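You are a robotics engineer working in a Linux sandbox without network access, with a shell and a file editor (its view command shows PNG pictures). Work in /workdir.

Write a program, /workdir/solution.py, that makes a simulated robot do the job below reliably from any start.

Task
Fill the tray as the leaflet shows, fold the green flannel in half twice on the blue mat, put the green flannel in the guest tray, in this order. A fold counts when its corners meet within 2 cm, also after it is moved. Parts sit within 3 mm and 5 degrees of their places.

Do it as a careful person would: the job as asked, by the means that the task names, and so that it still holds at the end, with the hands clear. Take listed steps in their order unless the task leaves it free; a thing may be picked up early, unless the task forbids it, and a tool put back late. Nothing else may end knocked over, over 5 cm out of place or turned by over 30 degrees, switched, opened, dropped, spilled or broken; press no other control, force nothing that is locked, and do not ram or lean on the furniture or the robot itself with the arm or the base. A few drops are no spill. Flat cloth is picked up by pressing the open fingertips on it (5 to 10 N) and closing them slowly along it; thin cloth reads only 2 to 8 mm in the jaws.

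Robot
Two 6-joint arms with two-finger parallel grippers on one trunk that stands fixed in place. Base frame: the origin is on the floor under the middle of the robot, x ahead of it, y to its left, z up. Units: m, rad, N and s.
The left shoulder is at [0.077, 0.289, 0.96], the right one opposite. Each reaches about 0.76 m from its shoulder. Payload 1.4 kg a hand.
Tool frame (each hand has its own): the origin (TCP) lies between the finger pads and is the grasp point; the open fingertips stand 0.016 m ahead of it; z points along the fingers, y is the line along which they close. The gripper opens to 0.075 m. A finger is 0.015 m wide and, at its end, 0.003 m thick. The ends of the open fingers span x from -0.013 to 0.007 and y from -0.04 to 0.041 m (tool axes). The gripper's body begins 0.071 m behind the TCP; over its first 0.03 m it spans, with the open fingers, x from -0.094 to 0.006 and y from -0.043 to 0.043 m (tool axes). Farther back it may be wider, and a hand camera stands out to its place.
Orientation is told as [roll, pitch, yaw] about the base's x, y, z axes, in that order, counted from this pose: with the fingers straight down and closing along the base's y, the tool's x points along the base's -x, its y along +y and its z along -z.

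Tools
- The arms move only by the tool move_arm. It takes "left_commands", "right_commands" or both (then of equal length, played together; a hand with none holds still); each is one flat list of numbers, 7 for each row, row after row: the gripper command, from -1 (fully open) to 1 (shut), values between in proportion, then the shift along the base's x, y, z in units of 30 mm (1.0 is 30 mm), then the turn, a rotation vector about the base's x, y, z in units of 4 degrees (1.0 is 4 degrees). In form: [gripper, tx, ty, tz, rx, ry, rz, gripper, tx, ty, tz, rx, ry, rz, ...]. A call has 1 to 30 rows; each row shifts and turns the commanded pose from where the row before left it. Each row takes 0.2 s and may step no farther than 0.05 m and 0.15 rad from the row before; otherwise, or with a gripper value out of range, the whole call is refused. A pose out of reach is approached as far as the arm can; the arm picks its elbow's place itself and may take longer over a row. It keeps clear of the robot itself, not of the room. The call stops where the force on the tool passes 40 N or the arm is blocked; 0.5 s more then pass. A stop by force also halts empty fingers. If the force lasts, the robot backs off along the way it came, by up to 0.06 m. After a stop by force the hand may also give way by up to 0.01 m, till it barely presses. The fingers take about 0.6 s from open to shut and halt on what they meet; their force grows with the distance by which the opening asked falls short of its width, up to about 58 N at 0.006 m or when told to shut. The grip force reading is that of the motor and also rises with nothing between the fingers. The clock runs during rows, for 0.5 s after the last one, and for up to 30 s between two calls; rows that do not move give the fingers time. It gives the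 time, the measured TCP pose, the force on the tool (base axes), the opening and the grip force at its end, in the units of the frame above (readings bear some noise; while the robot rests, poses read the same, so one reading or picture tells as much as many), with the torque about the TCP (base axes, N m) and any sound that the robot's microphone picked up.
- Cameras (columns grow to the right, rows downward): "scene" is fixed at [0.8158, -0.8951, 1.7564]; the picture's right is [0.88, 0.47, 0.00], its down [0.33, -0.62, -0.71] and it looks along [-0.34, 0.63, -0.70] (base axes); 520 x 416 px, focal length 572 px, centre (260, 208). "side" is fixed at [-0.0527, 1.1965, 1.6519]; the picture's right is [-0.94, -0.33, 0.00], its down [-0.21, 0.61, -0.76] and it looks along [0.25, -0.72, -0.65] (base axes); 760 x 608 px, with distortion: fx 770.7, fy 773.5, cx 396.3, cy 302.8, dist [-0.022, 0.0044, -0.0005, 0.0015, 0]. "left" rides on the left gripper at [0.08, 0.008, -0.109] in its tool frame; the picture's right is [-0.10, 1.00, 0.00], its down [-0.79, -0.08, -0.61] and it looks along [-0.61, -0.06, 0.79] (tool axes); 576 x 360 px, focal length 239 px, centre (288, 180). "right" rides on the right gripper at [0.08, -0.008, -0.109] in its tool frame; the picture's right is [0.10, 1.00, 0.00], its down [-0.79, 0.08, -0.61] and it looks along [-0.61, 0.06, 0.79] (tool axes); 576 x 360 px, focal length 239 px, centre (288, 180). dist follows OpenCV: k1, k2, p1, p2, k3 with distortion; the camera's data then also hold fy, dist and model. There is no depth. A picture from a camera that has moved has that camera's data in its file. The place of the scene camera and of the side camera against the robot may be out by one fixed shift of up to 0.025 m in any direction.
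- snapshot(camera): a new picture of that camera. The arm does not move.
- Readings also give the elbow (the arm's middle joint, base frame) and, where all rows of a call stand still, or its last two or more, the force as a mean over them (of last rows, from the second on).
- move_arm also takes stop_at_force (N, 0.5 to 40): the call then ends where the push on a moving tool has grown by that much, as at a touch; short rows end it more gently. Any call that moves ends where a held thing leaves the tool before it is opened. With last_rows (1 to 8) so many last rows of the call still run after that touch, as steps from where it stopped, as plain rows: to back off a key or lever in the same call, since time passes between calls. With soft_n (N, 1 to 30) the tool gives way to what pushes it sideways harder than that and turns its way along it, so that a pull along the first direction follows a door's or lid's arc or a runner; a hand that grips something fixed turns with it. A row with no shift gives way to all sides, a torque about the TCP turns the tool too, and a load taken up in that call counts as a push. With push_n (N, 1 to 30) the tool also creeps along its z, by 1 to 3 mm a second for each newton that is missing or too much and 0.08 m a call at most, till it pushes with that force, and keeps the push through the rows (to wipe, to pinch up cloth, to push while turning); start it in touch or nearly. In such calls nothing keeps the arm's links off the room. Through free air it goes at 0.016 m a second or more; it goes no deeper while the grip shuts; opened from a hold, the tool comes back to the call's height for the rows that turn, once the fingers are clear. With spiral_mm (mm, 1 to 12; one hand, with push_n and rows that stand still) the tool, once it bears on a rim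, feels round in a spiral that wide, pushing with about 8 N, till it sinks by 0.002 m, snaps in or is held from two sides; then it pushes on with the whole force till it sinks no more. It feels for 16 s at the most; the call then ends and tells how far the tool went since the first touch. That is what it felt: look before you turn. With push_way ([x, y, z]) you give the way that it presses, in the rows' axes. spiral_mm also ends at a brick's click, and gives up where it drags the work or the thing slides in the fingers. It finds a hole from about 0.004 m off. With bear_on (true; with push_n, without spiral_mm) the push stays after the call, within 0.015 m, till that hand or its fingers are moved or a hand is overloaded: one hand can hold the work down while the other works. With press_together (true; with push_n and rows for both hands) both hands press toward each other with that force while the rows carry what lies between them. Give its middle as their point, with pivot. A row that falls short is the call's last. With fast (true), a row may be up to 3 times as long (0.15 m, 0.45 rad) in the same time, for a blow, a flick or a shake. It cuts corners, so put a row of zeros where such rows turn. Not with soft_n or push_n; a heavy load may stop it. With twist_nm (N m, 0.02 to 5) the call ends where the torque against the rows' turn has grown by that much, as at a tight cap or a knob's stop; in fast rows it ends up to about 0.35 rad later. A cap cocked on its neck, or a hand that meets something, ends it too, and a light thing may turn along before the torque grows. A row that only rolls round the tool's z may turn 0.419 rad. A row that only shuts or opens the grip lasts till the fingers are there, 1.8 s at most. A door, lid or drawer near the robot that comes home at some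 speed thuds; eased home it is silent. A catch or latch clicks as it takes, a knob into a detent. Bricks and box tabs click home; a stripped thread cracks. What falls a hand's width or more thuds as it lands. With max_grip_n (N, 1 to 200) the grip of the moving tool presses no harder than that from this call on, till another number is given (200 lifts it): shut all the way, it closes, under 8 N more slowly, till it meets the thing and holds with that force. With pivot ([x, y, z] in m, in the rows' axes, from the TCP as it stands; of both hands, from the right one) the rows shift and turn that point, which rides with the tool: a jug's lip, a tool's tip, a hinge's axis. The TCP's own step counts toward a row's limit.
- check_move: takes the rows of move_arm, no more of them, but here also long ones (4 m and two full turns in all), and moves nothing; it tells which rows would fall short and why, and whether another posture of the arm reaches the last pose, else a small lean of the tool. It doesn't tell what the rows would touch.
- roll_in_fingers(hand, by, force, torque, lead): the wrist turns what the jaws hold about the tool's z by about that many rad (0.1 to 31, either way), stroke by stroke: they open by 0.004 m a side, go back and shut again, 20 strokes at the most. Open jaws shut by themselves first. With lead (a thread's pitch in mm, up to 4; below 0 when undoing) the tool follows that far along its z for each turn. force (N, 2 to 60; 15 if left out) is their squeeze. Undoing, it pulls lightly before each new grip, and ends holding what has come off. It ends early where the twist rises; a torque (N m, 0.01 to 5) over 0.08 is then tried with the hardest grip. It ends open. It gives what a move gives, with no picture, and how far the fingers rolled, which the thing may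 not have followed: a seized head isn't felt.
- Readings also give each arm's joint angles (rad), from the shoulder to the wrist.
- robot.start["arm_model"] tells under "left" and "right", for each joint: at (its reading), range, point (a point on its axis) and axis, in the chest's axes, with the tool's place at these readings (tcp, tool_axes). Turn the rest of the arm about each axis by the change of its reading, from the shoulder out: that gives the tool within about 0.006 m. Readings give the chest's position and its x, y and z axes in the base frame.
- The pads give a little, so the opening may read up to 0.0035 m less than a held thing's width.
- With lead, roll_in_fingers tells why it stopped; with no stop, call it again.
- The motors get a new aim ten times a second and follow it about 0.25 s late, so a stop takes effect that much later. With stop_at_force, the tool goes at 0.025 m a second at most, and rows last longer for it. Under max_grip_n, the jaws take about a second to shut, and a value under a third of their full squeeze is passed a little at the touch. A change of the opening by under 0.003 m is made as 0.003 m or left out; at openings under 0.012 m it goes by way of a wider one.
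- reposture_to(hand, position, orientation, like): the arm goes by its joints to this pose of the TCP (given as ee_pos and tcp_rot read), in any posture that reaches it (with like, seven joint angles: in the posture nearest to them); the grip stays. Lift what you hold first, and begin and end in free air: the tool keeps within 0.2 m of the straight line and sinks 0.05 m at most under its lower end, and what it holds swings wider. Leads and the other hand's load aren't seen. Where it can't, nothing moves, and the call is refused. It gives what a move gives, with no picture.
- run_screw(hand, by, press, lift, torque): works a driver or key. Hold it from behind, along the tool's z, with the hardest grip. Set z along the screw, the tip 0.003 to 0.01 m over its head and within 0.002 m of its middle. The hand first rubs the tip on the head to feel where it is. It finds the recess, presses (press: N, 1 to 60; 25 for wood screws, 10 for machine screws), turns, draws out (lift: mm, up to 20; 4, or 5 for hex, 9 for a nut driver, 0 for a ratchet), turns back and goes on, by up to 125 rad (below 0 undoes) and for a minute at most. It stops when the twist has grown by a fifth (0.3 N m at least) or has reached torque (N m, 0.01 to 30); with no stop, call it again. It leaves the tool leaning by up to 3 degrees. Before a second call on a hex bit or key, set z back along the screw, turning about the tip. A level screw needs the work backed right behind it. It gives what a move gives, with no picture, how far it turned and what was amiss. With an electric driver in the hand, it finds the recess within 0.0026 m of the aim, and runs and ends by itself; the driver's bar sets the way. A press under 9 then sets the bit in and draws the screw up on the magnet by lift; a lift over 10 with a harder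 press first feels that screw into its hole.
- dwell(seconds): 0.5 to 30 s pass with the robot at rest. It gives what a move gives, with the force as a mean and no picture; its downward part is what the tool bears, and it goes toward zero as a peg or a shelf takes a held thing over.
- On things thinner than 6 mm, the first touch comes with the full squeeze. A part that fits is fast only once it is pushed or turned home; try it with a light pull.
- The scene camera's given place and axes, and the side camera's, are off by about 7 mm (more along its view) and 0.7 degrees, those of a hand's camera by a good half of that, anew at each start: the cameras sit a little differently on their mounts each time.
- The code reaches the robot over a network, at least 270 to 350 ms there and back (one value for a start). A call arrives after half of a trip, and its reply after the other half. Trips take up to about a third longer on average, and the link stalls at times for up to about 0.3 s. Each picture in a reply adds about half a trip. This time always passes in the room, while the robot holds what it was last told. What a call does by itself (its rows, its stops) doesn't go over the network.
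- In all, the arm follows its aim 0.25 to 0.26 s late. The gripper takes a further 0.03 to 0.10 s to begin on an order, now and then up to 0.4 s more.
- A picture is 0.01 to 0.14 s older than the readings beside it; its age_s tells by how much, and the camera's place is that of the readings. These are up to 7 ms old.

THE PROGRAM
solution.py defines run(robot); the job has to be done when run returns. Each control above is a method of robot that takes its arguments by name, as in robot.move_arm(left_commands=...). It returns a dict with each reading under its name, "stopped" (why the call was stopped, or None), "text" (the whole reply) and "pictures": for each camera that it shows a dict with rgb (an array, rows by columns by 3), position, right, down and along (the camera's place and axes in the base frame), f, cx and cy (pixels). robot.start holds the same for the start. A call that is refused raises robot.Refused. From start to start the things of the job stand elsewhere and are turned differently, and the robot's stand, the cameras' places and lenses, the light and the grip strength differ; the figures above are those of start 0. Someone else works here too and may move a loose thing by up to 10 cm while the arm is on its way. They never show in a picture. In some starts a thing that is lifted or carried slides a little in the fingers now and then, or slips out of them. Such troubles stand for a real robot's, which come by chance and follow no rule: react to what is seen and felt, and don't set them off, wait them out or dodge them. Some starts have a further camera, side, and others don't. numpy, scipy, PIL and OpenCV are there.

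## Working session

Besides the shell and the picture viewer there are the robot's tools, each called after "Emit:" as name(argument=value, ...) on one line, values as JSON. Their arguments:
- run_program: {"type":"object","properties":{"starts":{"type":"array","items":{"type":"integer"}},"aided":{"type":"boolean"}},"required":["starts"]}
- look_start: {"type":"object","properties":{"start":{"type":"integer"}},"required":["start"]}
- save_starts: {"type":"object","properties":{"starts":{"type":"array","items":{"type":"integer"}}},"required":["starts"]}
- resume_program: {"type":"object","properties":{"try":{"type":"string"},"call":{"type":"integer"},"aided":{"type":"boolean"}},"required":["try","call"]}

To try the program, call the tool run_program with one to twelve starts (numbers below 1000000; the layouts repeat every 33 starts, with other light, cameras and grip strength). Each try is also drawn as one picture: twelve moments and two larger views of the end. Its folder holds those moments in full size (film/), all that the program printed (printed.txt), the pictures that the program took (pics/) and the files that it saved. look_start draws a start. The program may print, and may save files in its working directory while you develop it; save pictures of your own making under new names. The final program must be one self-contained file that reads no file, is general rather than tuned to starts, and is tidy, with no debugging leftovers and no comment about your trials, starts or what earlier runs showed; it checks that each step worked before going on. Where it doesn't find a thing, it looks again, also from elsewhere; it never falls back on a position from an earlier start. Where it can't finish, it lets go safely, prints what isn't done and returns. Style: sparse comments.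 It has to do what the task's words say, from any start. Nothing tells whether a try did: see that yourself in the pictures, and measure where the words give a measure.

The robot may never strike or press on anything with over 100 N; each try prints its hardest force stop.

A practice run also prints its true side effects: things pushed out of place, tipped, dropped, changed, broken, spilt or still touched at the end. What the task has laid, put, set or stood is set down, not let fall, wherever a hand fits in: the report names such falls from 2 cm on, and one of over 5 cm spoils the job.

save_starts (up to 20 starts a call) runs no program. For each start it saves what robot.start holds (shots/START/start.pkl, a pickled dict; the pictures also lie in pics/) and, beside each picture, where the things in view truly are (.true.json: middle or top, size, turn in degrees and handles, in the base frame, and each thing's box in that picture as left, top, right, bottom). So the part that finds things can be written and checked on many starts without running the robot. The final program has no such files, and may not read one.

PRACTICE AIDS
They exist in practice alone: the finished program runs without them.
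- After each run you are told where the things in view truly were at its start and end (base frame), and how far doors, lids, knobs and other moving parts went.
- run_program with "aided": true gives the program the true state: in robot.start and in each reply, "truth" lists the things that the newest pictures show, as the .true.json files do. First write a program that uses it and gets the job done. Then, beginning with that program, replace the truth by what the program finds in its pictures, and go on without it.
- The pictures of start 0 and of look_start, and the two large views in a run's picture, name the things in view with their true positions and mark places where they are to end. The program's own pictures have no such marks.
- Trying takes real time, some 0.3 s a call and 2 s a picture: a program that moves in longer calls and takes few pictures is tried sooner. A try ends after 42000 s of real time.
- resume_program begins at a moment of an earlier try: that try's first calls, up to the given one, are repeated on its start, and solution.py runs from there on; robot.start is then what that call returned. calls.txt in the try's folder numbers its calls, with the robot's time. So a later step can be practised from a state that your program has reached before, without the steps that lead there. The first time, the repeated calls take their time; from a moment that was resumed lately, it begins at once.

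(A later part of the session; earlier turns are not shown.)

Emit:
run_program(starts=[135,138,142,146,149,151,153,155,157,160,162,164], aided=true)

```text
start 135: the program ran to its end; ended at 1247 s after 589 calls; force stops 0; side effects: none; picture: runs/051_start135/film.png
truly, at the start (base frame, m): green mini bottle middle [0.484, -0.226, 0.781], turned -106.0 degrees; orange mini bottle middle [0.643, -0.179, 0.781], turned -116.0 degrees; pink mini bottle middle [0.521, -0.284, 0.781], turned 127.0 degrees; mini toothpaste middle [0.503, -0.145, 0.782], turned 132.0 degrees; teal dish middle [0.284, -0.184, 0.749], turned 84.0 degrees; lilac soap middle [0.408, -0.198, 0.751], turned 70.0 degrees; china pot middle [0.403, -0.285, 0.762], turned 55.0 degrees; red votive candle middle [0.594, -0.28, 0.754], turned -142.0 degrees; bamboo lid middle [0.311, -0.315, 0.753], turned 77.0 degrees; green flannel middle [0.446, 0.345, 0.764], its own corners [[0.556, 0.386, 0.745], [0.446, 0.31, 0.744], [0.504, 0.294, 0.744], [0.371, 0.486, 0.749]], 23% lying open; blue mat top [0.48, 0.425, 0.74], turned 90.0 degrees; guest tray top [0.398, 0.0, 0.748], turned -90.0 degrees; guest tray middle [0.455, 0.0, 0.754], turned -90.0 degrees
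truly, at the end (base frame, m): green mini bottle middle [0.594, 0.079, 0.789], turned -91.0 degrees; orange mini bottle middle [0.595, 0.027, 0.789], turned -102.0 degrees; pink mini bottle middle [0.594, -0.025, 0.789], turned 142.0 degrees; mini toothpaste middle [0.595, -0.077, 0.794], turned 88.0 degrees; teal dish middle [0.536, 0.048, 0.769], turned 90.0 degrees; lilac soap middle [0.535, 0.047, 0.776], turned 90.0 degrees; china pot middle [0.537, -0.055, 0.776], turned 75.0 degrees; red votive candle middle [0.536, -0.057, 0.773], turned -127.0 degrees; bamboo lid middle [0.536, -0.055, 0.806], turned 137.0 degrees; green flannel middle [0.397, -0.003, 0.76], its own corners [[0.324, 0.076, 0.756], [0.328, 0.076, 0.751], [0.332, 0.067, 0.773], [0.314, 0.069, 0.76]], 27% lying open; blue mat top [0.48, 0.425, 0.74], turned 90.0 degrees; guest tray top [0.398, 0.0, 0.748], turned -90.0 degrees; folded pink t-shirt middle [0.446, 0.811, 0.79], turned -90.0 degrees; folded cream t-shirt middle [0.449, 0.804, 0.77], turned -89.0 degrees; folded blue t-shirt middle [0.453, 0.808, 0.75], turned -91.0 degrees
Done.

start 138: the program ran to its end; ended at 1298 s after 654 calls; force stops 0; side effects: none; picture: runs/051_start138/film.png
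truly, at the start (base frame, m): green mini bottle middle [0.584, -0.289, 0.781], turned 81.0 degrees; orange mini bottle middle [0.463, -0.328, 0.781], turned -167.0 degrees; pink mini bottle middle [0.676, -0.307, 0.781], turned -47.0 degrees; mini toothpaste middle [0.614, -0.229, 0.782], turned 120.0 degrees; teal dish middle [0.321, -0.23, 0.749], turned -81.0 degrees; lilac soap middle [0.412, -0.238, 0.751], turned -70.0 degrees; china pot middle [0.397, -0.338, 0.762], turned 24.0 degrees; red votive candle middle [0.525, -0.236, 0.754], turned 26.0 degrees; bamboo lid middle [0.319, -0.365, 0.753], turned 104.0 degrees; green flannel middle [0.557, 0.279, 0.763], its own corners [[0.635, 0.363, 0.745], [0.57, 0.247, 0.744], [0.623, 0.244, 0.748], [0.446, 0.385, 0.743]], 24% lying open; blue mat top [0.48, 0.375, 0.74], turned 90.0 degrees; guest tray top [0.398, -0.05, 0.748], turned -90.0 degrees; guest tray middle [0.455, -0.05, 0.754], turned -90.0 degrees
truly, at the end (base frame, m): green mini bottle middle [0.595, 0.028, 0.789], turned 127.0 degrees; orange mini bottle middle [0.593, -0.023, 0.789], turned -122.0 degrees; pink mini bottle middle [0.595, -0.075, 0.789], turned -31.0 degrees; mini toothpaste middle [0.593, -0.127, 0.794], turned 90.0 degrees; teal dish middle [0.535, -0.001, 0.769], turned -89.0 degrees; lilac soap middle [0.538, -0.002, 0.776], turned -90.0 degrees; china pot middle [0.535, -0.105, 0.776], turned 24.0 degrees; red votive candle middle [0.534, -0.107, 0.773], turned 27.0 degrees; bamboo lid middle [0.536, -0.106, 0.806], turned 135.0 degrees; green flannel middle [0.399, -0.046, 0.76], its own corners [[0.325, 0.024, 0.769], [0.32, 0.025, 0.751], [0.318, 0.025, 0.757], [0.316, 0.026, 0.762]], 26% lying open; guest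 tray top [0.398, -0.05, 0.748], turned -90.0 degrees; folded pink t-shirt middle [0.446, 0.761, 0.79], turned -90.0 degrees; folded cream t-shirt middle [0.449, 0.754, 0.77], turned -89.0 degrees; folded blue t-shirt middle [0.453, 0.758, 0.75], turned -91.0 degrees; blue bath cup middle [0.325, 0.915, 0.756], turned 90.0 degrees
Done.

start 142: the program ran to its end; ended at 1997 s after 942 calls; force stops 1, the hardest at 40 N; side effects: none; picture: runs/051_start142/film.png
truly, at the start (base frame, m): green mini bottle middle [0.602, -0.315, 0.781], turned -179.0 degrees; orange mini bottle middle [0.531, -0.282, 0.781], turned 100.0 degrees; pink mini bottle middle [0.293, -0.266, 0.781], turned -176.0 degrees; mini toothpaste middle [0.406, -0.165, 0.782], turned 78.0 degrees; teal dish middle [0.247, -0.172, 0.749], turned -66.0 degrees; lilac soap middle [0.341, -0.172, 0.751], turned -158.0 degrees; china pot middle [0.466, -0.261, 0.762], turned -29.0 degrees; red votive candle middle [0.521, -0.183, 0.754], turned 86.0 degrees; bamboo lid middle [0.228, -0.276, 0.753], turned -104.0 degrees; green flannel middle [0.469, 0.302, 0.764], its own corners [[0.552, 0.327, 0.744], [0.474, 0.277, 0.743], [0.534, 0.274, 0.76], [0.375, 0.419, 0.745]], 21% lying open; blue mat top [0.43, 0.425, 0.74], turned 90.0 degrees; guest tray top [0.348, 0.0, 0.748], turned -90.0 degrees; guest tray middle [0.405, 0.0, 0.754], turned -90.0 degrees
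truly, at the end (base frame, m): green mini bottle middle [0.543, 0.077, 0.789], turned -134.0 degrees; orange mini bottle middle [0.545, 0.027, 0.789], turned 151.0 degrees; pink mini bottle middle [0.544, -0.025, 0.789], turned 154.0 degrees; mini toothpaste middle [0.543, -0.078, 0.794], turned 90.0 degrees; teal dish middle [0.484, 0.048, 0.769], turned 90.0 degrees; lilac soap middle [0.486, 0.048, 0.776], turned -90.0 degrees; china pot middle [0.487, -0.056, 0.776], turned -29.0 degrees; red votive candle middle [0.486, -0.057, 0.773], turned 74.0 degrees; bamboo lid middle [0.487, -0.055, 0.806], turned -59.0 degrees; green flannel middle [0.345, -0.005, 0.762], its own corners [[0.262, 0.068, 0.757], [0.263, 0.065, 0.751], [0.272, 0.058, 0.776], [0.266, 0.065, 0.763]], 26% lying open; blue mat top [0.43, 0.425, 0.74], turned 90.0 degrees; guest tray top [0.348, 0.0, 0.748], turned -90.0 degrees; folded pink t-shirt middle [0.396, 0.811, 0.79], turned -90.0 degrees; folded cream t-shirt middle [0.399, 0.804, 0.77], turned -89.0 degrees; folded blue t-shirt middle [0.403, 0.808, 0.75], turned -91.0 degrees
Done.

start 146: the program ran to its end; ended at 1393 s after 678 calls; force stops 0; side effects: none; picture: runs/051_start146/film.png
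truly, at the start (base frame, m): green mini bottle middle [0.493, -0.27, 0.781], turned 44.0 degrees; orange mini bottle middle [0.632, -0.248, 0.781], turned -66.0 degrees; pink mini bottle middle [0.412, -0.263, 0.781], turned -133.0 degrees; mini toothpaste middle [0.359, -0.259, 0.782], turned 18.0 degrees; teal dish middle [0.255, -0.175, 0.749], turned -85.0 degrees; lilac soap middle [0.351, -0.166, 0.751], turned -73.0 degrees; china pot middle [0.438, -0.202, 0.762], turned 179.0 degrees; red votive candle middle [0.52, -0.198, 0.754], turned -72.0 degrees; bamboo lid middle [0.292, -0.282, 0.753], turned 86.0 degrees; green flannel middle [0.42, 0.279, 0.763], its own corners [[0.503, 0.301, 0.744], [0.423, 0.254, 0.743], [0.488, 0.253, 0.749], [0.329, 0.399, 0.743]], 22% lying open; blue mat top [0.43, 0.425, 0.74], turned 90.0 degrees; guest tray top [0.348, 0.0, 0.748], turned -90.0 degrees; guest tray middle [0.405, 0.0, 0.754], turned -90.0 degrees
truly, at the end (base frame, m): green mini bottle middle [0.543, 0.078, 0.789], turned 73.0 degrees; orange mini bottle middle [0.543, 0.027, 0.789], turned -21.0 degrees; pink mini bottle middle [0.543, -0.025, 0.789], turned -149.0 degrees; mini toothpaste middle [0.543, -0.077, 0.794], turned 89.0 degrees; teal dish middle [0.486, 0.048, 0.769], turned -90.0 degrees; lilac soap middle [0.487, 0.048, 0.776], turned -90.0 degrees; china pot middle [0.485, -0.056, 0.776], turned 165.0 degrees; red votive candle middle [0.483, -0.057, 0.773], turned -87.0 degrees; bamboo lid middle [0.484, -0.056, 0.806], turned 71.0 degrees; green flannel middle [0.348, 0.0, 0.76], its own corners [[0.284, 0.073, 0.77], [0.274, 0.076, 0.751], [0.269, 0.076, 0.756], [0.266, 0.074, 0.762]], 26% lying open; blue mat top [0.43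, 0.425, 0.74], turned 90.0 degrees; guest tray top [0.348, 0.0, 0.748], turned -90.0 degrees; folded pink t-shirt middle [0.396, 0.811, 0.79], turned -90.0 degrees; folded cream t-shirt middle [0.399, 0.804, 0.77], turned -89.0 degrees; folded blue t-shirt middle [0.403, 0.808, 0.75], turned -91.0 degrees
Done.

start 149: the program ran to its end; ended at 2792 s after 1217 calls; force stops 1, the hardest at 40 N; side effects: none; picture: runs/051_start149/film.png
truly, at the start (base frame, m): green mini bottle middle [0.608, -0.195, 0.781], turned 86.0 degrees; orange mini bottle middle [0.545, -0.221, 0.781], turned 28.0 degrees; pink mini bottle middle [0.622, -0.257, 0.781], turned 45.0 degrees; mini toothpaste middle [0.514, -0.142, 0.782], turned -74.0 degrees; teal dish middle [0.34, -0.158, 0.749], turned -102.0 degrees; lilac soap middle [0.443, -0.136, 0.751], turned 40.0 degrees; china pot middle [0.423, -0.246, 0.762], turned -12.0 degrees; red votive candle middle [0.627, -0.104, 0.754], turned -66.0 degrees; bamboo lid middle [0.338, -0.257, 0.753], turned -134.0 degrees; green flannel middle [0.415, 0.357, 0.763], its own corners [[0.526, 0.358, 0.752], [0.407, 0.325, 0.743], [0.455, 0.3, 0.761], [0.383, 0.503, 0.743]], 23% lying open; blue mat top [0.48, 0.475, 0.74], turned 90.0 degrees; guest tray top [0.398, 0.05, 0.748], turned -90.0 degrees; guest tray middle [0.455, 0.05, 0.754], turned -90.0 degrees
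truly, at the end (base frame, m): green mini bottle middle [0.593, 0.129, 0.789], turned 163.0 degrees; orange mini bottle middle [0.594, 0.077, 0.789], turned 28.0 degrees; pink mini bottle middle [0.595, 0.024, 0.789], turned 75.0 degrees; mini toothpaste middle [0.593, -0.027, 0.794], turned -90.0 degrees; teal dish middle [0.535, 0.099, 0.769], turned -90.0 degrees; lilac soap middle [0.536, 0.097, 0.776], turned 91.0 degrees; china pot middle [0.535, -0.006, 0.776], turned -15.0 degrees; red votive candle middle [0.534, -0.006, 0.773], turned -51.0 degrees; bamboo lid middle [0.536, -0.006, 0.806], turned -119.0 degrees; green flannel middle [0.405, 0.052, 0.763], its own corners [[0.325, 0.124, 0.753], [0.321, 0.122, 0.757], [0.327, 0.107, 0.78], [0.328, 0.116, 0.751]], 24% lying open; blue mat top [0.48, 0.475, 0.74], turned 90.0 degrees; folded pink t-shirt middle [0.446, 0.861, 0.79], turned -90.0 degrees; folded cream t-shirt middle [0.449, 0.854, 0.77], turned -89.0 degrees; folded blue t-shirt middle [0.453, 0.858, 0.75], turned -91.0 degrees
Done.

start 151: the program ran to its end; ended at 1282 s after 679 calls; force stops 0; side effects: none; picture: runs/051_start151/film.png
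truly, at the start (base frame, m): green mini bottle middle [0.356, -0.378, 0.781], turned 49.0 degrees; orange mini bottle middle [0.526, -0.308, 0.781], turned -173.0 degrees; pink mini bottle middle [0.415, -0.385, 0.781], turned -98.0 degrees; mini toothpaste middle [0.541, -0.244, 0.782], turned -72.0 degrees; teal dish middle [0.312, -0.28, 0.749], turned -98.0 degrees; lilac soap middle [0.439, -0.316, 0.751], turned -93.0 degrees; china pot middle [0.615, -0.345, 0.762], turned -156.0 degrees; red votive candle middle [0.444, -0.247, 0.754], turned 174.0 degrees; bamboo lid middle [0.516, -0.367, 0.753], turned -84.0 degrees; green flannel middle [0.422, 0.2, 0.763], its own corners [[0.506, 0.278, 0.743], [0.437, 0.168, 0.743], [0.488, 0.17, 0.753], [0.308, 0.301, 0.743]], 24% lying open; blue mat top [0.48, 0.325, 0.74], turned 90.0 degrees; guest tray top [0.398, -0.1, 0.748], turned -90.0 degrees; guest tray middle [0.455, -0.1, 0.754], turned -90.0 degrees
truly, at the end (base frame, m): green mini bottle middle [0.595, -0.022, 0.789], turned 94.0 degrees; orange mini bottle middle [0.595, -0.074, 0.789], turned -128.0 degrees; pink mini bottle middle [0.594, -0.127, 0.789], turned -82.0 degrees; mini toothpaste middle [0.593, -0.177, 0.794], turned -92.0 degrees; teal dish middle [0.537, -0.051, 0.769], turned -90.0 degrees; lilac soap middle [0.538, -0.052, 0.776], turned -90.0 degrees; china pot middle [0.536, -0.155, 0.776], turned -140.0 degrees; red votive candle middle [0.534, -0.155, 0.773], turned 129.0 degrees; bamboo lid middle [0.536, -0.155, 0.806], turned -53.0 degrees; green flannel middle [0.4, -0.094, 0.761], its own corners [[0.329, -0.025, 0.768], [0.314, -0.034, 0.751], [0.319, -0.03, 0.758], [0.322, -0.017, 0.76]], 26% lying open; blue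 mat top [0.48, 0.325, 0.74], turned 90.0 degrees; guest tray top [0.398, -0.1, 0.748], turned -90.0 degrees; folded pink t-shirt middle [0.446, 0.711, 0.79], turned -90.0 degrees; folded cream t-shirt middle [0.449, 0.704, 0.77], turned -89.0 degrees; folded blue t-shirt middle [0.453, 0.708, 0.75], turned -91.0 degrees; blue bath cup middle [0.325, 0.865, 0.756], turned 90.0 degrees
Done.

start 153: the program ran to its end; ended at 2530 s after 1111 calls; force stops 0; side effects: none; picture: runs/051_start153/film.png
truly, at the start (base frame, m): green mini bottle middle [0.418, -0.152, 0.781], turned 149.0 degrees; orange mini bottle middle [0.691, -0.219, 0.781], turned -23.0 degrees; pink mini bottle middle [0.532, -0.168, 0.781], turned 144.0 degrees; mini toothpaste middle [0.613, -0.107, 0.782], turned -53.0 degrees; teal dish middle [0.328, -0.13, 0.749], turned -71.0 degrees; lilac soap middle [0.501, -0.101, 0.751], turned 162.0 degrees; china pot middle [0.594, -0.19, 0.762], turned -179.0 degrees; red votive candle middle [0.541, -0.289, 0.754], turned 107.0 degrees; bamboo lid middle [0.332, -0.257, 0.753], turned -98.0 degrees; green flannel middle [0.555, 0.359, 0.762], its own corners [[0.671, 0.36, 0.743], [0.549, 0.329, 0.743], [0.594, 0.298, 0.767], [0.519, 0.506, 0.743]], 24% lying open; blue mat top [0.48, 0.475, 0.74], turned 90.0 degrees; guest tray top [0.398, 0.05, 0.748], turned -90.0 degrees; guest tray middle [0.455, 0.05, 0.754], turned -90.0 degrees
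truly, at the end (base frame, m): green mini bottle middle [0.595, 0.129, 0.789], turned 179.0 degrees; orange mini bottle middle [0.593, 0.075, 0.789], turned 5.0 degrees; pink mini bottle middle [0.595, 0.025, 0.789], turned 173.0 degrees; mini toothpaste middle [0.593, -0.027, 0.794], turned -91.0 degrees; teal dish middle [0.535, 0.099, 0.769], turned -90.0 degrees; lilac soap middle [0.536, 0.099, 0.776], turned 90.0 degrees; china pot middle [0.535, -0.005, 0.776], turned -180.0 degrees; red votive candle middle [0.534, -0.005, 0.773], turned 122.0 degrees; bamboo lid middle [0.534, -0.005, 0.806], turned -83.0 degrees; green flannel middle [0.397, 0.057, 0.76], its own corners [[0.332, 0.132, 0.769], [0.328, 0.135, 0.751], [0.319, 0.133, 0.758], [0.318, 0.134, 0.764]], 26% lying open; blue mat top [0.48, 0.475, 0.74], turned 90.0 degrees; guest tray top [0.398, 0.05, 0.748], turned -90.0 degrees; folded pink t-shirt middle [0.445, 0.861, 0.79], turned -90.0 degrees; folded cream t-shirt middle [0.449, 0.854, 0.77], turned -89.0 degrees; folded blue t-shirt middle [0.452, 0.858, 0.75], turned -91.0 degrees
Flannel: the left hand cannot pinch the flannel where it lies; trying again.
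Flannel: the left hand cannot pinch the flannel where it lies; trying again.
Done.

start 155: the program ran to its end; ended at 2711 s after 1167 calls; force stops 0; side effects: none; picture: runs/051_start155/film.png
truly, at the start (base frame, m): green mini bottle middle [0.646, -0.334, 0.781], turned -125.0 degrees; orange mini bottle middle [0.621, -0.249, 0.781], turned 155.0 degrees; pink mini bottle middle [0.492, -0.329, 0.781], turned 74.0 degrees; mini toothpaste middle [0.549, -0.197, 0.782], turned -153.0 degrees; teal dish middle [0.417, -0.333, 0.749], turned 95.0 degrees; lilac soap middle [0.349, -0.223, 0.751], turned -169.0 degrees; china pot middle [0.572, -0.342, 0.762], turned 162.0 degrees; red votive candle middle [0.431, -0.244, 0.754], turned -138.0 degrees; bamboo lid middle [0.512, -0.269, 0.753], turned -90.0 degrees; green flannel middle [0.497, 0.212, 0.763], its own corners [[0.566, 0.304, 0.744], [0.511, 0.179, 0.744], [0.564, 0.181, 0.751], [0.383, 0.312, 0.743]], 24% lying open; blue mat top [0.48, 0.375, 0.74], turned 90.0 degrees; guest tray top [0.398, -0.05, 0.748], turned -90.0 degrees; guest tray middle [0.455, -0.05, 0.754], turned -90.0 degrees
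truly, at the end (base frame, m): green mini bottle middle [0.595, 0.027, 0.789], turned -106.0 degrees; orange mini bottle middle [0.594, -0.024, 0.789], turned -162.0 degrees; pink mini bottle middle [0.593, -0.075, 0.789], turned 120.0 degrees; mini toothpaste middle [0.593, -0.127, 0.794], turned -90.0 degrees; teal dish middle [0.537, -0.001, 0.769], turned 90.0 degrees; lilac soap middle [0.534, -0.003, 0.776], turned -89.0 degrees; china pot middle [0.537, -0.106, 0.776], turned 163.0 degrees; red votive candle middle [0.536, -0.104, 0.773], turned -153.0 degrees; bamboo lid middle [0.536, -0.105, 0.806], turned -75.0 degrees; green flannel middle [0.392, -0.058, 0.761], its own corners [[0.319, 0.017, 0.751], [0.31, 0.018, 0.757], [0.318, 0.015, 0.763], [0.318, 0.011, 0.773]], 25% lying open; blue mat top [0.48, 0.375, 0.74], turned 90.0 degrees; guest tray top [0.398, -0.05, 0.748], turned -90.0 degrees; folded pink t-shirt middle [0.446, 0.761, 0.79], turned -90.0 degrees; folded cream t-shirt middle [0.449, 0.754, 0.77], turned -89.0 degrees; folded blue t-shirt middle [0.453, 0.758, 0.75], turned -91.0 degrees; blue bath cup middle [0.325, 0.915, 0.756], turned 90.0 degrees
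Done.

start 157: the program ran to its end; ended at 2657 s after 1139 calls; force stops 1, the hardest at 40 N; side effects: none; picture: runs/051_start157/film.png
truly, at the start (base frame, m): green mini bottle middle [0.598, -0.312, 0.781], turned 60.0 degrees; orange mini bottle middle [0.533, -0.313, 0.781], turned 141.0 degrees; pink mini bottle middle [0.541, -0.38, 0.781], turned -144.0 degrees; mini toothpaste middle [0.623, -0.227, 0.782], turned -175.0 degrees; teal dish middle [0.316, -0.258, 0.749], turned -95.0 degrees; lilac soap middle [0.43, -0.279, 0.751], turned 3.0 degrees; china pot middle [0.408, -0.338, 0.762], turned 92.0 degrees; red votive candle middle [0.553, -0.231, 0.754], turned -21.0 degrees; bamboo lid middle [0.331, -0.378, 0.753], turned -46.0 degrees; green flannel middle [0.511, 0.299, 0.764], its own corners [[0.586, 0.33, 0.756], [0.523, 0.265, 0.743], [0.576, 0.266, 0.75], [0.396, 0.397, 0.743]], 22% lying open; blue mat top [0.48, 0.375, 0.74], turned 90.0 degrees; guest tray top [0.398, -0.05, 0.748], turned -90.0 degrees; guest tray middle [0.455, -0.05, 0.754], turned -90.0 degrees
truly, at the end (base frame, m): green mini bottle middle [0.593, 0.027, 0.789], turned 106.0 degrees; orange mini bottle middle [0.595, -0.023, 0.789], turned -177.0 degrees; pink mini bottle middle [0.595, -0.075, 0.789], turned -117.0 degrees; mini toothpaste middle [0.593, -0.129, 0.794], turned 89.0 degrees; teal dish middle [0.534, -0.001, 0.769], turned -90.0 degrees; lilac soap middle [0.535, 0.0, 0.776], turned -90.0 degrees; china pot middle [0.535, -0.105, 0.776], turned 77.0 degrees; bamboo lid middle [0.535, -0.104, 0.806], turned -16.0 degrees; green flannel middle [0.394, -0.065, 0.764], its own corners [[0.332, 0.005,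 0.751], [0.337, 0.019, 0.766], [0.327, 0.021, 0.761], [0.331, 0.023, 0.752]], 24% lying open; blue mat top [0.48, 0.375, 0.74], turned 90.0 degrees; guest tray top [0.398, -0.05, 0.748], turned -90.0 degrees; folded pink t-shirt middle [0.446, 0.761, 0.79], turned -90.0 degrees; folded cream t-shirt middle [0.449, 0.754, 0.77], turned -89.0 degrees; folded blue t-shirt middle [0.453, 0.758, 0.75], turned -91.0 degrees
Flannel: the left hand cannot pinch the flannel where it lies; trying again.
Flannel: the left hand cannot pinch the flannel where it lies; trying again.
Flannel: no corner of the flannel came free; trying again.
Done.

start 160: the program ran to its end; ended at 1623 s after 768 calls; force stops 0; side effects: none; picture: runs/051_start160/film.png
truly, at the start (base frame, m): green mini bottle middle [0.446, -0.373, 0.781], turned 179.0 degrees; orange mini bottle middle [0.712, -0.323, 0.781], turned 106.0 degrees; pink mini bottle middle [0.58, -0.302, 0.781], turned -31.0 degrees; mini toothpaste middle [0.64, -0.375, 0.782], turned 83.0 degrees; teal dish middle [0.364, -0.229, 0.749], turned -63.0 degrees; lilac soap middle [0.518, -0.217, 0.751], turned -134.0 degrees; china pot middle [0.486, -0.309, 0.762], turned 143.0 degrees; red votive candle middle [0.646, -0.299, 0.754], turned 99.0 degrees; bamboo lid middle [0.355, -0.334, 0.753], turned 92.0 degrees; green flannel middle [0.602, 0.266, 0.761], its own corners [[0.706, 0.307, 0.744], [0.604, 0.227, 0.742], [0.665, 0.197, 0.746], [0.526, 0.403, 0.743]], 26% lying open; blue mat top [0.53, 0.375, 0.74], turned 90.0 degrees; guest tray top [0.448, -0.05, 0.748], turned -90.0 degrees; guest tray middle [0.505, -0.05, 0.754], turned -90.0 degrees
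truly, at the end (base frame, m): green mini bottle middle [0.645, 0.029, 0.789], turned -137.0 degrees; orange mini bottle middle [0.645, -0.024, 0.789], turned 121.0 degrees; pink mini bottle middle [0.645, -0.075, 0.789], turned -31.0 degrees; mini toothpaste middle [0.645, -0.127, 0.794], turned 91.0 degrees; teal dish middle [0.586, -0.002, 0.769], turned -88.0 degrees; lilac soap middle [0.587, 0.0, 0.776], turned -90.0 degrees; china pot middle [0.586, -0.105, 0.776], turned 159.0 degrees; red votive candle middle [0.585, -0.106, 0.773], turned 114.0 degrees; bamboo lid middle [0.586, -0.105, 0.806], turned 107.0 degrees; green flannel middle [0.444, -0.052, 0.765], its own corners [[0.35, -0.004, 0.77], [0.356, -0.003, 0.774], [0.372, -0.005, 0.751], [0.354, -0.005, 0.751]], 25% lying open; blue mat top [0.53, 0.375, 0.74], turned 90.0 degrees; guest tray top [0.448, -0.05, 0.748], turned -90.0 degrees; folded pink t-shirt middle [0.496, 0.761, 0.79], turned -90.0 degrees; folded cream t-shirt middle [0.499, 0.754, 0.77], turned -89.0 degrees; folded blue t-shirt middle [0.503, 0.758, 0.75], turned -91.0 degrees
Flannel: no corner of the flannel came free; trying again.
Done.

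start 162: the program ran to its end; ended at 3837 s after 1591 calls; force stops 0; side effects: none; picture: runs/051_start162/film.png
truly, at the start (base frame, m): green mini bottle middle [0.54, -0.191, 0.781], turned 6.0 degrees; orange mini bottle middle [0.652, -0.211, 0.781], turned -180.0 degrees; pink mini bottle middle [0.667, -0.308, 0.781], turned 117.0 degrees; mini toothpaste middle [0.446, -0.198, 0.782], turned -131.0 degrees; teal dish middle [0.545, -0.294, 0.749], turned -177.0 degrees; lilac soap middle [0.427, -0.27, 0.751], turned -101.0 degrees; china pot middle [0.349, -0.361, 0.762], turned 150.0 degrees; red votive candle middle [0.567, -0.365, 0.754], turned 149.0 degrees; bamboo lid middle [0.356, -0.279, 0.753], turned 114.0 degrees; green flannel middle [0.557, 0.307, 0.763], its own corners [[0.671, 0.331, 0.745], [0.552, 0.273, 0.743], [0.596, 0.244, 0.745], [0.51, 0.455, 0.743]], 23% lying open; blue mat top [0.53, 0.375, 0.74], turned 90.0 degrees; guest tray top [0.448, -0.05, 0.748], turned -90.0 degrees; guest tray middle [0.505, -0.05, 0.754], turned -90.0 degrees
truly, at the end (base frame, m): green mini bottle middle [0.645, 0.028, 0.789], turned 21.0 degrees; orange mini bottle middle [0.644, -0.024, 0.789], turned -164.0 degrees; pink mini bottle middle [0.644, -0.077, 0.789], turned 132.0 degrees; mini toothpaste middle [0.644, -0.128, 0.794], turned -90.0 degrees; teal dish middle [0.584, -0.001, 0.769], turned -90.0 degrees; lilac soap middle [0.587, -0.001, 0.776], turned -90.0 degrees; china pot middle [0.587, -0.105, 0.776], turned -175.0 degrees; red votive candle middle [0.585, -0.104, 0.773], turned 166.0 degrees; bamboo lid middle [0.587, -0.104, 0.806], turned 129.0 degrees; green flannel middle [0.445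, -0.058, 0.76], its own corners [[0.372, 0.017, 0.751], [0.361, 0.008, 0.754], [0.361, 0.007, 0.761], [0.375, 0.02, 0.764]], 27% lying open; blue mat top [0.53, 0.375, 0.74], turned 90.0 degrees; guest tray top [0.448, -0.05, 0.748], turned -90.0 degrees; folded pink t-shirt middle [0.496, 0.761, 0.79], turned -90.0 degrees; folded cream t-shirt middle [0.499, 0.754, 0.77], turned -89.0 degrees; folded blue t-shirt middle [0.503, 0.758, 0.75], turned -91.0 degrees; blue bath cup middle [0.375, 0.915, 0.756], turned 90.0 degrees
Flannel: the lower half does not lie flat; trying again.
Flannel: a corner is doubled; trying again.
Not done: the flannel's corners may be over 2 cm apart.

start 164: the program ran to its end; ended at 1354 s after 663 calls; force stops 0; side effects: none; picture: runs/051_start164/film.png
truly, at the start (base frame, m): green mini bottle middle [0.607, -0.206, 0.781], turned 141.0 degrees; orange mini bottle middle [0.662, -0.159, 0.781], turned 88.0 degrees; pink mini bottle middle [0.611, -0.133, 0.781], turned 14.0 degrees; mini toothpaste middle [0.62, -0.262, 0.782], turned -124.0 degrees; teal dish middle [0.314, -0.118, 0.749], turned -24.0 degrees; lilac soap middle [0.421, -0.133, 0.751], turned -102.0 degrees; china pot middle [0.408, -0.225, 0.762], turned -53.0 degrees; red votive candle middle [0.534, -0.14, 0.754], turned 56.0 degrees; bamboo lid middle [0.32, -0.23, 0.753], turned 100.0 degrees; green flannel middle [0.436, 0.388, 0.763], its own corners [[0.546, 0.405, 0.744], [0.428, 0.353, 0.744], [0.474, 0.314, 0.743], [0.387, 0.54, 0.745]], 25% lying open; blue mat top [0.48, 0.475, 0.74], turned 90.0 degrees; guest tray top [0.398, 0.05, 0.748], turned -90.0 degrees; guest tray middle [0.455, 0.05, 0.754], turned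 -90.0 degrees
truly, at the end (base frame, m): green mini bottle middle [0.593, 0.128, 0.789], turned 171.0 degrees; orange mini bottle middle [0.595, 0.077, 0.789], turned 103.0 degrees; pink mini bottle middle [0.595, 0.025, 0.789], turned 29.0 degrees; mini toothpaste middle [0.593, -0.027, 0.794], turned -91.0 degrees; teal dish middle [0.537, 0.099, 0.769], turned 90.0 degrees; lilac soap middle [0.538, 0.098, 0.776], turned -90.0 degrees; china pot middle [0.535, -0.005, 0.776], turned -52.0 degrees; red votive candle middle [0.534, -0.005, 0.773], turned 56.0 degrees; bamboo lid middle [0.534, -0.004, 0.806], turned 100.0 degrees; green flannel middle [0.399, 0.046, 0.76], its own corners [[0.324, 0.111, 0.775], [0.328, 0.128, 0.751], [0.321, 0.124, 0.756], [0.32, 0.114, 0.762]], 27% lying open; blue mat top [0.48, 0.475, 0.74], turned 90.0 degrees; guest tray top [0.398, 0.05, 0.748], turned -90.0 degrees; folded pink t-shirt middle [0.445, 0.861, 0.79], turned -90.0 degrees; folded cream t-shirt middle [0.449, 0.854, 0.77], turned -89.0 degrees; folded blue t-shirt middle [0.452, 0.858, 0.75], turned -91.0 degrees
Done.
```

```bash
cd /workdir; ls -la runs/051_start135 | head -20; for s in 135 138 142 146 149 151 153 155 157 160 162 164; do echo "== $s"; grep -E "STATE|WHERE|PRINT|NOTE FAILED|cpu" runs/051_start$s/say.txt | sed -E 's/ quad .* tray / tray /' | cut -c1-170; done
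```

```text
total 61948
drwxr-xr-x   4 agent agent     4096 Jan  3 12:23 .
drwxr-xr-x 253 agent agent    12288 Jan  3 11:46 ..
-rw-r--r--   1 agent agent    12318 Jan  1  1970 calls.txt
drwxr-xr-x   2 agent agent     4096 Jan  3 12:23 film
-rw-r--r--   1 agent agent  1439437 Jan  1  1970 film.png
-rw-r--r--   1 agent agent    14123 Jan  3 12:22 notes.pkl
drwxr-xr-x   2 agent agent    16384 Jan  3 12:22 pics
-rw-r--r--   1 agent agent        6 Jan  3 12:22 printed.txt
-rw-r--r--   1 agent agent   628654 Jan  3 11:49 rig_118.pkl
-rw-r--r--   1 agent agent   702673 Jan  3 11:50 rig_156.pkl
-rw-r--r--   1 agent agent   867888 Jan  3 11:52 rig_207.pkl
-rw-r--r--   1 agent agent   964260 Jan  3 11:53 rig_246.pkl
-rw-r--r--   1 agent agent  1024592 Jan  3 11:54 rig_286.pkl
-rw-r--r--   1 agent agent  1068219 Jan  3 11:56 rig_331.pkl
-rw-r--r--   1 agent agent  1157251 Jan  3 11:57 rig_371.pkl
-rw-r--r--   1 agent agent   418549 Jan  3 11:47 rig_41.pkl
-rw-r--r--   1 agent agent   542914 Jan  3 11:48 rig_78.pkl
-rw-r--r--   1 agent agent    20799 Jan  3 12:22 say.txt
-rw-r--r--   1 agent agent   206072 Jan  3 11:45 solution.py
== 135
[536 1118s] STATE F2 P0.02 est 23 ((3,-5),(-3,12),(3,-8)) true 24 ((19,3),(-3,12),(2,-8)) z(5,9,31,12) tray (0,0)-90.0
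[562 1182s] STATE mat P0.79 est 19 ((0,-2),(5,8),(3,-12)) true 19 ((-1,-1),(4,8),(3,-11)) z(3,9,24,12) tray (0,0)-90.0
[587 1239s] STATE bay P0.86 est 18 ((-3,2),(5,-8),(-12,-6)) true 18 ((-4,0),(4,-9),(-14,-7)) z(11,16,33,20) tray (0,0)-90.0
[589 1246s] PRINT Done.
[589 1246s] cpu 50.190507346000004
== 138
[627 1233s] STATE F2 P1.00 est 9 ((5,2),(0,6),(-3,0)) true 8 ((5,-1),(2,6),(-2,0)) z(3,10,23,11) tray (0,-0)-90.0
[652 1291s] STATE bay P1.00 est 9 ((-2,2),(5,0),(-5,2)) true 9 ((-2,0),(5,-1),(-4,1)) z(11,17,29,22) tray (0,-0)-90.0
[654 1298s] PRINT Done.
[654 1298s] cpu 52.719101297
== 142
[728 1447s] STATE F2 P0.00 est 31 ((27,-2),(9,8),(0,11)) true 40 ((38,0),(9,8),(0,12)) z(3,14,36,34) tray (0,0)-90.0
[754 1509s] STATE mat P0.00 est 33 ((0,0),(32,4),(27,4)) true 48 ((47,-11),(32,3),(26,3)) z(4,10,40,37) tray (0,0)-90.0
[887 1864s] STATE F2 P0.00 est 26 ((20,-5),(-2,9),(-5,-2)) true 26 ((22,-6),(0,8),(-3,-3)) z(6,6,28,11) tray (0,0)-90.0
[915 1933s] STATE mat P0.97 est 16 ((0,-2),(9,11),(2,3)) true 16 ((-1,-2),(9,11),(1,4)) z(3,9,40,18) tray (0,0)-90.0
[940 1991s] STATE bay P1.00 est 14 ((-2,2),(9,-7),(3,-2)) true 14 ((-1,3),(9,-7),(3,0)) z(11,17,36,23) tray (0,0)-90.0
[942 1997s] PRINT Done.
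[942 1997s] cpu 79.49777375000001
== 146
[651 1331s] STATE F2 P0.86 est 17 ((-2,2),(-2,12),(-9,-3)) true 17 ((-8,-1),(-6,11),(-13,-5)) z(3,7,23,15) tray (0,0)-90.0
[676 1387s] STATE bay P0.94 est 17 ((-3,-2),(9,-2),(-8,-2)) true 18 ((-5,0),(10,-3),(-8,-2)) z(11,16,30,22) tray (0,0)-90.0
[678 1393s] PRINT Done.
[678 1393s] cpu 59.843264297000005
== 149
[656 1366s] STATE F2 P0.74 est 19 ((0,0),(8,15),(2,8)) true 17 ((-9,-5),(0,10),(-7,2)) z(3,7,27,20) tray (0,0)-90.0
[684 1434s] STATE mat P0.21 est 21 ((0,-11),(8,9),(-2,-2)) true 21 ((0,-12),(9,7),(0,-3)) z(3,7,27,16) tray (0,0)-90.0
[709 1490s] STATE bay P0.62 est 20 ((-11,-2),(8,-9),(-2,-3)) true 19 ((-10,-2),(8,-9),(-1,-3)) z(11,15,35,25) tray (0,0)-90.0
[733 1541s] STATE bay P0.46 est 20 ((-3,3),(14,-9),(6,-3)) true 20 ((-9,3),(7,-9),(0,-3)) z(11,16,33,25) tray (0,0)-90.0
[757 1592s] STATE bay P0.42 est 20 ((-6,2),(14,-6),(5,-2)) true 20 ((-6,3),(12,-5),(4,-1)) z(11,16,32,25) tray (0,0)-90.0
[781 1643s] STATE bay P0.31 est 21 ((2,8),(18,-3),(9,2)) true 20 ((1,7),(18,-4),(9,1)) z(11,15,32,26) tray (0,0)-90.0
[805 1695s] STATE bay P0.00 est 27 ((6,10),(27,0),(15,5)) true 27 ((8,10),(27,1),(16,4)) z(11,13,32,27) tray (0,0)-90.0
[830 1766s] STATE mat P0.11 est 23 ((-3,3),(9,20),(6,12)) true 22 ((-3,4),(9,20),(5,10)) z(3,8,23,18) tray (0,0)-90.0
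[856 1830s] STATE mat P0.39 est 20 ((0,0),(9,17),(8,9)) true 20 ((0,1),(9,18),(7,9)) z(3,9,24,18) tray (0,0)-90.0
[882 1897s] STATE mat P0.22 est 21 ((-2,0),(9,18),(8,11)) true 21 ((-1,1),(9,19),(7,10)) z(3,9,25,20) tray (0,0)-90.0
[908 1966s] STATE mat P0.01 est 25 ((0,3),(14,21),(11,12)) true 23 ((1,3),(12,20),(10,11)) z(3,9,24,20) tray (0,0)-90.0
[934 2029s] STATE mat P0.00 est 26 ((3,2),(15,21),(12,12)) true 26 ((3,3),(15,21),(12,11)) z(3,9,23,20) tray (0,0)-90.0
[1164 2662s] STATE F2 P0.00 est 28 ((6,-5),(3,2),(-18,-2)) true 27 ((8,-5),(3,1),(-19,-2)) z(3,5,35,29) tray (0,0)-90.0
[1190 2728s] STATE mat P0.93 est 17 ((3,2),(12,5),(-3,0)) true 14 ((-8,-3),(4,1),(-10,-1)) z(3,4,31,10) tray (0,0)-90.0
[1215 2785s] STATE bay P0.87 est 18 ((0,0),(2,-16),(-6,-2)) true 17 ((-3,8),(-1,-9),(-7,6)) z(11,13,40,17) tray (0,0)-90.0
[1217 2792s] PRINT Done.
[1217 2792s] cpu 116.07583705
== 151
[652 1222s] STATE F2 P1.00 est 15 ((0,0),(-2,11),(-12,3)) true 14 ((-1,-3),(-2,10),(-13,2)) z(3,9,23,10) tray (0,-0)-90.0
[677 1275s] STATE bay P0.89 est 18 ((6,2),(15,8),(8,15)) true 19 ((5,4),(15,9),(8,17)) z(11,18,28,20) tray (0,-0)-90.0
[679 1282s] PRINT Done.
[679 1282s] cpu 52.319911082000004
== 153
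[731 1494s] STATE F2 P0.09 est 22 ((15,-5),(6,15),(0,8)) true 32 ((16,-8),(6,13),(-6,15)) z(3,8,55,53) tray (0,0)-90.0
[757 1565s] STATE mat P0.00 est 37 ((24,-12),(33,15),(14,-2)) true 33 ((26,-14),(26,11),(33,4)) z(4,6,61,51) tray (0,0)-90.0
[890 1929s] STATE F2 P1.00 est 14 ((3,-5),(0,9),(0,-2)) true 15 ((4,-4),(0,10),(2,-2)) z(3,9,30,15) tray (0,0)-90.0
[915 1985s] STATE bay P0.02 est 23 ((0,0),(21,6),(5,6)) true 22 ((0,2),(21,6),(4,6)) z(11,16,29,20) tray (0,0)-90.0
[915 1985s] PRINT Flannel: the left hand cannot pinch the flannel where it lies; trying again.
[915 1985s] WHERE stow:2875 neaten:2864 move_packet:2790 take:2381 hover:2362 Trouble('the left hand cannot pinch the flannel where it lies')
[934 2024s] STATE bay P0.02 est 23 ((0,0),(21,5),(5,5)) true 22 ((0,2),(21,6),(4,6)) z(11,16,29,20) tray (0,0)-90.0
[934 2024s] PRINT Flannel: the left hand cannot pinch the flannel where it lies; trying again.
[934 2024s] WHERE stow:2875 neaten:2864 move_packet:2790 take:2381 hover:2362 Trouble('the left hand cannot pinch the flannel where it lies')
[1084 2461s] STATE F2 P1.00 est 10 ((2,0),(3,8),(3,-2)) true 9 ((0,-1),(3,8),(3,-1)) z(4,11,39,33) tray (0,0)-90.0
[1109 2522s] STATE bay P1.00 est 14 ((-6,-3),(3,-2),(-9,-2)) true 14 ((-9,-2),(4,-3),(-10,-1)) z(11,18,29,24) tray (0,0)-90.0
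[1111 2529s] PRINT Done.
[1111 2529s] cpu 91.394086241
== 155
[612 1270s] STATE F2 P0.00 est 32 ((-14,3),(-8,13),(-29,15)) true 32 ((-12,4),(-7,14),(-28,16)) z(3,3,33,27) tray (0,-0)-90.0
[638 1333s] STATE mat P0.00 est 26 ((0,0),(17,19),(-5,15)) true 39 ((-32,-4),(-16,15),(-37,11)) z(3,4,21,10) tray (0,-0)-90.0
[664 1402s] STATE mat P0.00 est 38 ((-33,2),(-13,18),(-34,15)) true 37 ((-33,1),(-12,18),(-34,14)) z(3,3,21,10) tray (0,-0)-90.0
[894 2026s] STATE F2 P0.93 est 16 ((-5,0),(-14,8),(-14,-3)) true 17 ((-7,1),(-15,8),(-15,-3)) z(3,7,27,25) tray (0,-0)-90.0
[919 2081s] STATE bay P0.01 est 23 ((3,2),(11,9),(-12,2)) true 24 ((5,5),(13,11),(-10,4)) z(12,15,28,21) tray (0,-0)-90.0
[943 2136s] STATE bay P0.00 est 27 ((5,-1),(15,11),(-9,-1)) true 26 ((5,2),(16,12),(-8,1)) z(11,16,26,23) tray (0,-0)-90.0
[967 2192s] STATE bay P0.00 est 28 ((2,0),(18,13),(-8,1)) true 28 ((2,-1),(19,12),(-7,1)) z(11,17,27,22) tray (0,-0)-90.0
[994 2263s] STATE mat P0.00 est 33 ((-2,5),(-12,30),(0,-2)) true 34 ((-1,5),(-11,29),(2,-2)) z(3,8,13,16) tray (0,-0)-90.0
[1020 2331s] STATE mat P0.00 est 35 ((-2,2),(-11,27),(6,-5)) true 35 ((-1,3),(-10,27),(6,-4)) z(3,9,16,18) tray (0,-0)-90.0
[1140 2648s] STATE F2 P0.99 est 14 ((-2,0),(11,2),(8,2)) true 14 ((-14,-1),(-3,0),(-7,1)) z(3,3,28,17) tray (0,-0)-90.0
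[1165 2703s] STATE bay P1.00 est 11 ((-6,0),(3,-6),(2,-3)) true 11 ((-9,1),(-1,-6),(-1,-2)) z(11,17,33,23) tray (0,-0)-90.0
[1167 2710s] PRINT Done.
[1167 2710s] cpu 146.10464326299999
== 157
[645 1300s] STATE F2 P1.00 est 12 ((-5,5),(-6,8),(-12,0)) true 13 ((-5,4),(-7,9),(-13,1)) z(4,8,37,31) tray (0,-0)-90.0
[670 1355s] STATE bay P0.00 est 29 ((-6,-21),(0,-28),(-14,-24)) true 30 ((-7,-24),(0,-30),(-14,-26)) z(11,18,42,32) tray (0,-0)-90.0
[670 1355s] PRINT Flannel: the left hand cannot pinch the flannel where it lies; trying again.
[670 1355s] WHERE stow:2875 neaten:2864 move_packet:2790 take:2381 hover:2362 Trouble('the left hand cannot pinch the flannel where it lies')
[689 1393s] STATE bay P0.00 est 29 ((-5,-21),(0,-28),(-14,-24)) true 30 ((-7,-24),(0,-30),(-14,-26)) z(11,18,42,32) tray (0,-0)-90.0
[689 1393s] PRINT Flannel: the left hand cannot pinch the flannel where it lies; trying again.
[689 1393s] WHERE stow:2875 neaten:2864 move_packet:2790 take:2381 hover:2362 Trouble('the left hand cannot pinch the flannel where it lies')
[787 1702s] PRINT Flannel: no corner of the flannel came free; trying again.
[787 1702s] WHERE fold_twice:2752 lay_out:2745 spread:2568 take_tail:2539 Trouble('no corner of the flannel came free')
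[908 2036s] STATE F2 P0.28 est 21 ((-2,-2),(-2,11),(17,8)) true 46 ((-2,-4),(-2,10),(41,13)) z(3,10,45,14) tray (0,-0)-90.0
[934 2100s] STATE mat P0.03 est 38 ((-8,-2),(-3,11),(26,15)) true 45 ((-7,-1),(-2,12),(33,20)) z(8,14,49,25) tray (0,-0)-90.0
[1111 2593s] STATE F2 P1.00 est 13 ((-3,-2),(3,9),(6,-3)) true 11 ((-8,-2),(-2,7),(1,-3)) z(3,7,30,19) tray (0,-0)-90.0
[1136 2649s] STATE bay P1.00 est 10 ((-2,-1),(5,-4),(-5,-3)) true 18 ((-1,18),(5,14),(-5,16)) z(11,12,26,21) tray (0,-0)-90.0
[1139 2657s] PRINT Done.
[1139 2657s] cpu 105.10746405500001
== 160
[568 1111s] PRINT Flannel: no corner of the flannel came free; trying again.
[568 1111s] WHERE fold_twice:2752 lay_out:2745 spread:2568 take_tail:2539 Trouble('no corner of the flannel came free')
[689 1433s] STATE F2 P0.00 est 34 ((3,-6),(-17,21),(-18,6)) true 35 ((4,-6),(-18,21),(-19,7)) z(3,7,21,18) tray (0,-0)-90.0
[715 1495s] STATE mat P0.01 est 23 ((0,2),(-12,19),(-11,5)) true 39 ((-21,2),(-32,22),(-32,6)) z(3,3,28,17) tray (0,-0)-90.0
[741 1557s] STATE mat P0.80 est 18 ((2,0),(-12,14),(-12,0)) true 25 ((-7,-15),(-20,0),(-20,-15)) z(3,3,21,14) tray (0,-0)-90.0
[766 1617s] STATE bay P0.98 est 11 ((-3,0),(2,2),(-6,0)) true 22 ((-18,0),(-16,2),(-22,1)) z(11,11,34,30) tray (0,-0)-90.0
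[768 1623s] PRINT Done.
[768 1623s] cpu 58.589307431
== 162
[600 1209s] PRINT Flannel: the lower half does not lie flat; trying again.
[600 1209s] WHERE fold_twice:2752 fold_once:2664 Trouble('the lower half does not lie flat')
[683 1439s] PRINT Flannel: a corner is doubled; trying again.
[683 1439s] WHERE fold_twice:2752 fold_once:2644 take_near_corners:2631 Trouble('a corner is doubled')
[830 1842s] STATE F2 P0.09 est 23 ((5,-2),(-11,2),(-18,2)) true 23 ((6,-2),(-9,3),(-17,2)) z(3,8,33,27) tray (0,-0)-90.0
[856 1912s] STATE mat P1.00 est 9 ((0,0),(-3,5),(-6,-2)) true 9 ((-3,-6),(-5,2),(-8,-5)) z(3,8,20,15) tray (0,-0)-90.0
[881 1967s] STATE bay P0.14 est 21 ((-6,-5),(-5,-16),(-12,-16)) true 22 ((-7,-6),(-6,-18),(-14,-17)) z(11,15,29,23) tray (0,-0)-90.0
[905 2019s] STATE bay P0.01 est 23 ((-8,-5),(-6,-20),(-14,-18)) true 23 ((-6,-6),(-5,-20),(-13,-19)) z(11,16,29,23) tray (0,-0)-90.0
[929 2071s] STATE bay P0.00 est 24 ((-3,-2),(-3,-21),(-11,-21)) true 25 ((-5,-3),(-3,-23),(-12,-22)) z(11,16,29,24) tray (0,-0)-90.0
[953 2121s] STATE bay P0.00 est 26 ((-6,-2),(-5,-26),(-12,-24)) true 26 ((-8,-2),(-4,-25),(-12,-23)) z(11,16,29,23) tray (0,-0)-90.0
[980 2193s] STATE mat P0.00 est 38 ((5,-9),(37,-3),(34,-12)) true 37 ((5,-9),(37,-3),(34,-13)) z(3,7,21,17) tray (0,-0)-90.0
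[1006 2257s] STATE mat P0.00 est 42 ((5,-9),(42,-3),(40,-9)) true 43 ((4,-8),(43,-1),(41,-9)) z(3,8,22,17) tray (0,-0)-90.0
[1215 2851s] STATE F2 P0.68 est 19 ((2,-3),(-8,9),(0,-9)) true 19 ((1,-2),(-7,10),(0,-8)) z(3,8,25,18) tray (0,-0)-90.0
[1240 2907s] STATE bay P0.07 est 22 ((0,-3),(8,3),(-9,-12)) true 23 ((0,-11),(7,3),(-10,-12)) z(11,16,34,25) tray (0,-0)-90.0
[1264 2959s] STATE bay P0.04 est 22 ((-2,-3),(9,6),(-9,-8)) true 23 ((-1,-4),(8,6),(-9,-9)) z(11,17,34,25) tray (0,-0)-90.0
[1288 3015s] STATE bay P0.00 est 24 ((0,-3),(9,4),(-11,-11)) true 25 ((0,-2),(9,6),(-10,-10)) z(11,17,31,26) tray (0,-0)-90.0
[1312 3068s] STATE bay P0.00 est 26 ((-2,-4),(12,8),(-11,-8)) true 27 ((-2,-4),(12,8),(-10,-7)) z(11,16,29,24) tray (0,-0)-90.0
[1339 3144s] STATE mat P0.00 est 29 ((3,-3),(5,12),(12,-17)) true 30 ((4,-3),(5,13),(12,-16)) z(3,8,23,17) tray (0,-0)-90.0
[1365 3210s] STATE mat P0.00 est 31 ((6,0),(-2,18),(15,-9)) true 31 ((7,-1),(-1,16),(15,-10)) z(3,9,28,17) tray (0,-0)-90.0
[1564 3772s] STATE F2 P0.60 est 19 ((-3,-2),(-9,12),(-5,-2)) true 16 ((-7,-1),(-11,12),(-7,-1)) z(5,11,27,18) tray (0,-0)-90.0
[1589 3830s] STATE bay P0.55 est 20 ((-9,-10),(3,2),(-11,-10)) true 19 ((-11,-9),(3,3),(-11,-10)) z(11,14,24,21) tray (0,-0)-90.0
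[1591 3837s] PRINT Not done: the flannel's corners may be over 2 cm apart.
[1591 3837s] cpu 147.55885013099999
== 164
[612 1231s] STATE F2 P0.19 est 27 ((12,-11),(20,-3),(27,-6)) true 26 ((12,-10),(19,-2),(25,-6)) z(3,18,34,17) tray (0,0)-90.0
[636 1290s] STATE mat P0.82 est 18 ((2,-8),(17,-3),(9,-8)) true 17 ((2,-8),(17,-4),(9,-8)) z(3,8,27,14) tray (0,0)-90.0
[661 1347s] STATE bay P1.00 est 16 ((-8,-4),(-5,-15),(-8,-12)) true 17 ((-7,-4),(-4,-17),(-8,-14)) z(11,16,35,22) tray (0,0)-90.0
[663 1354s] PRINT Done.
[663 1354s] cpu 53.366308204
```

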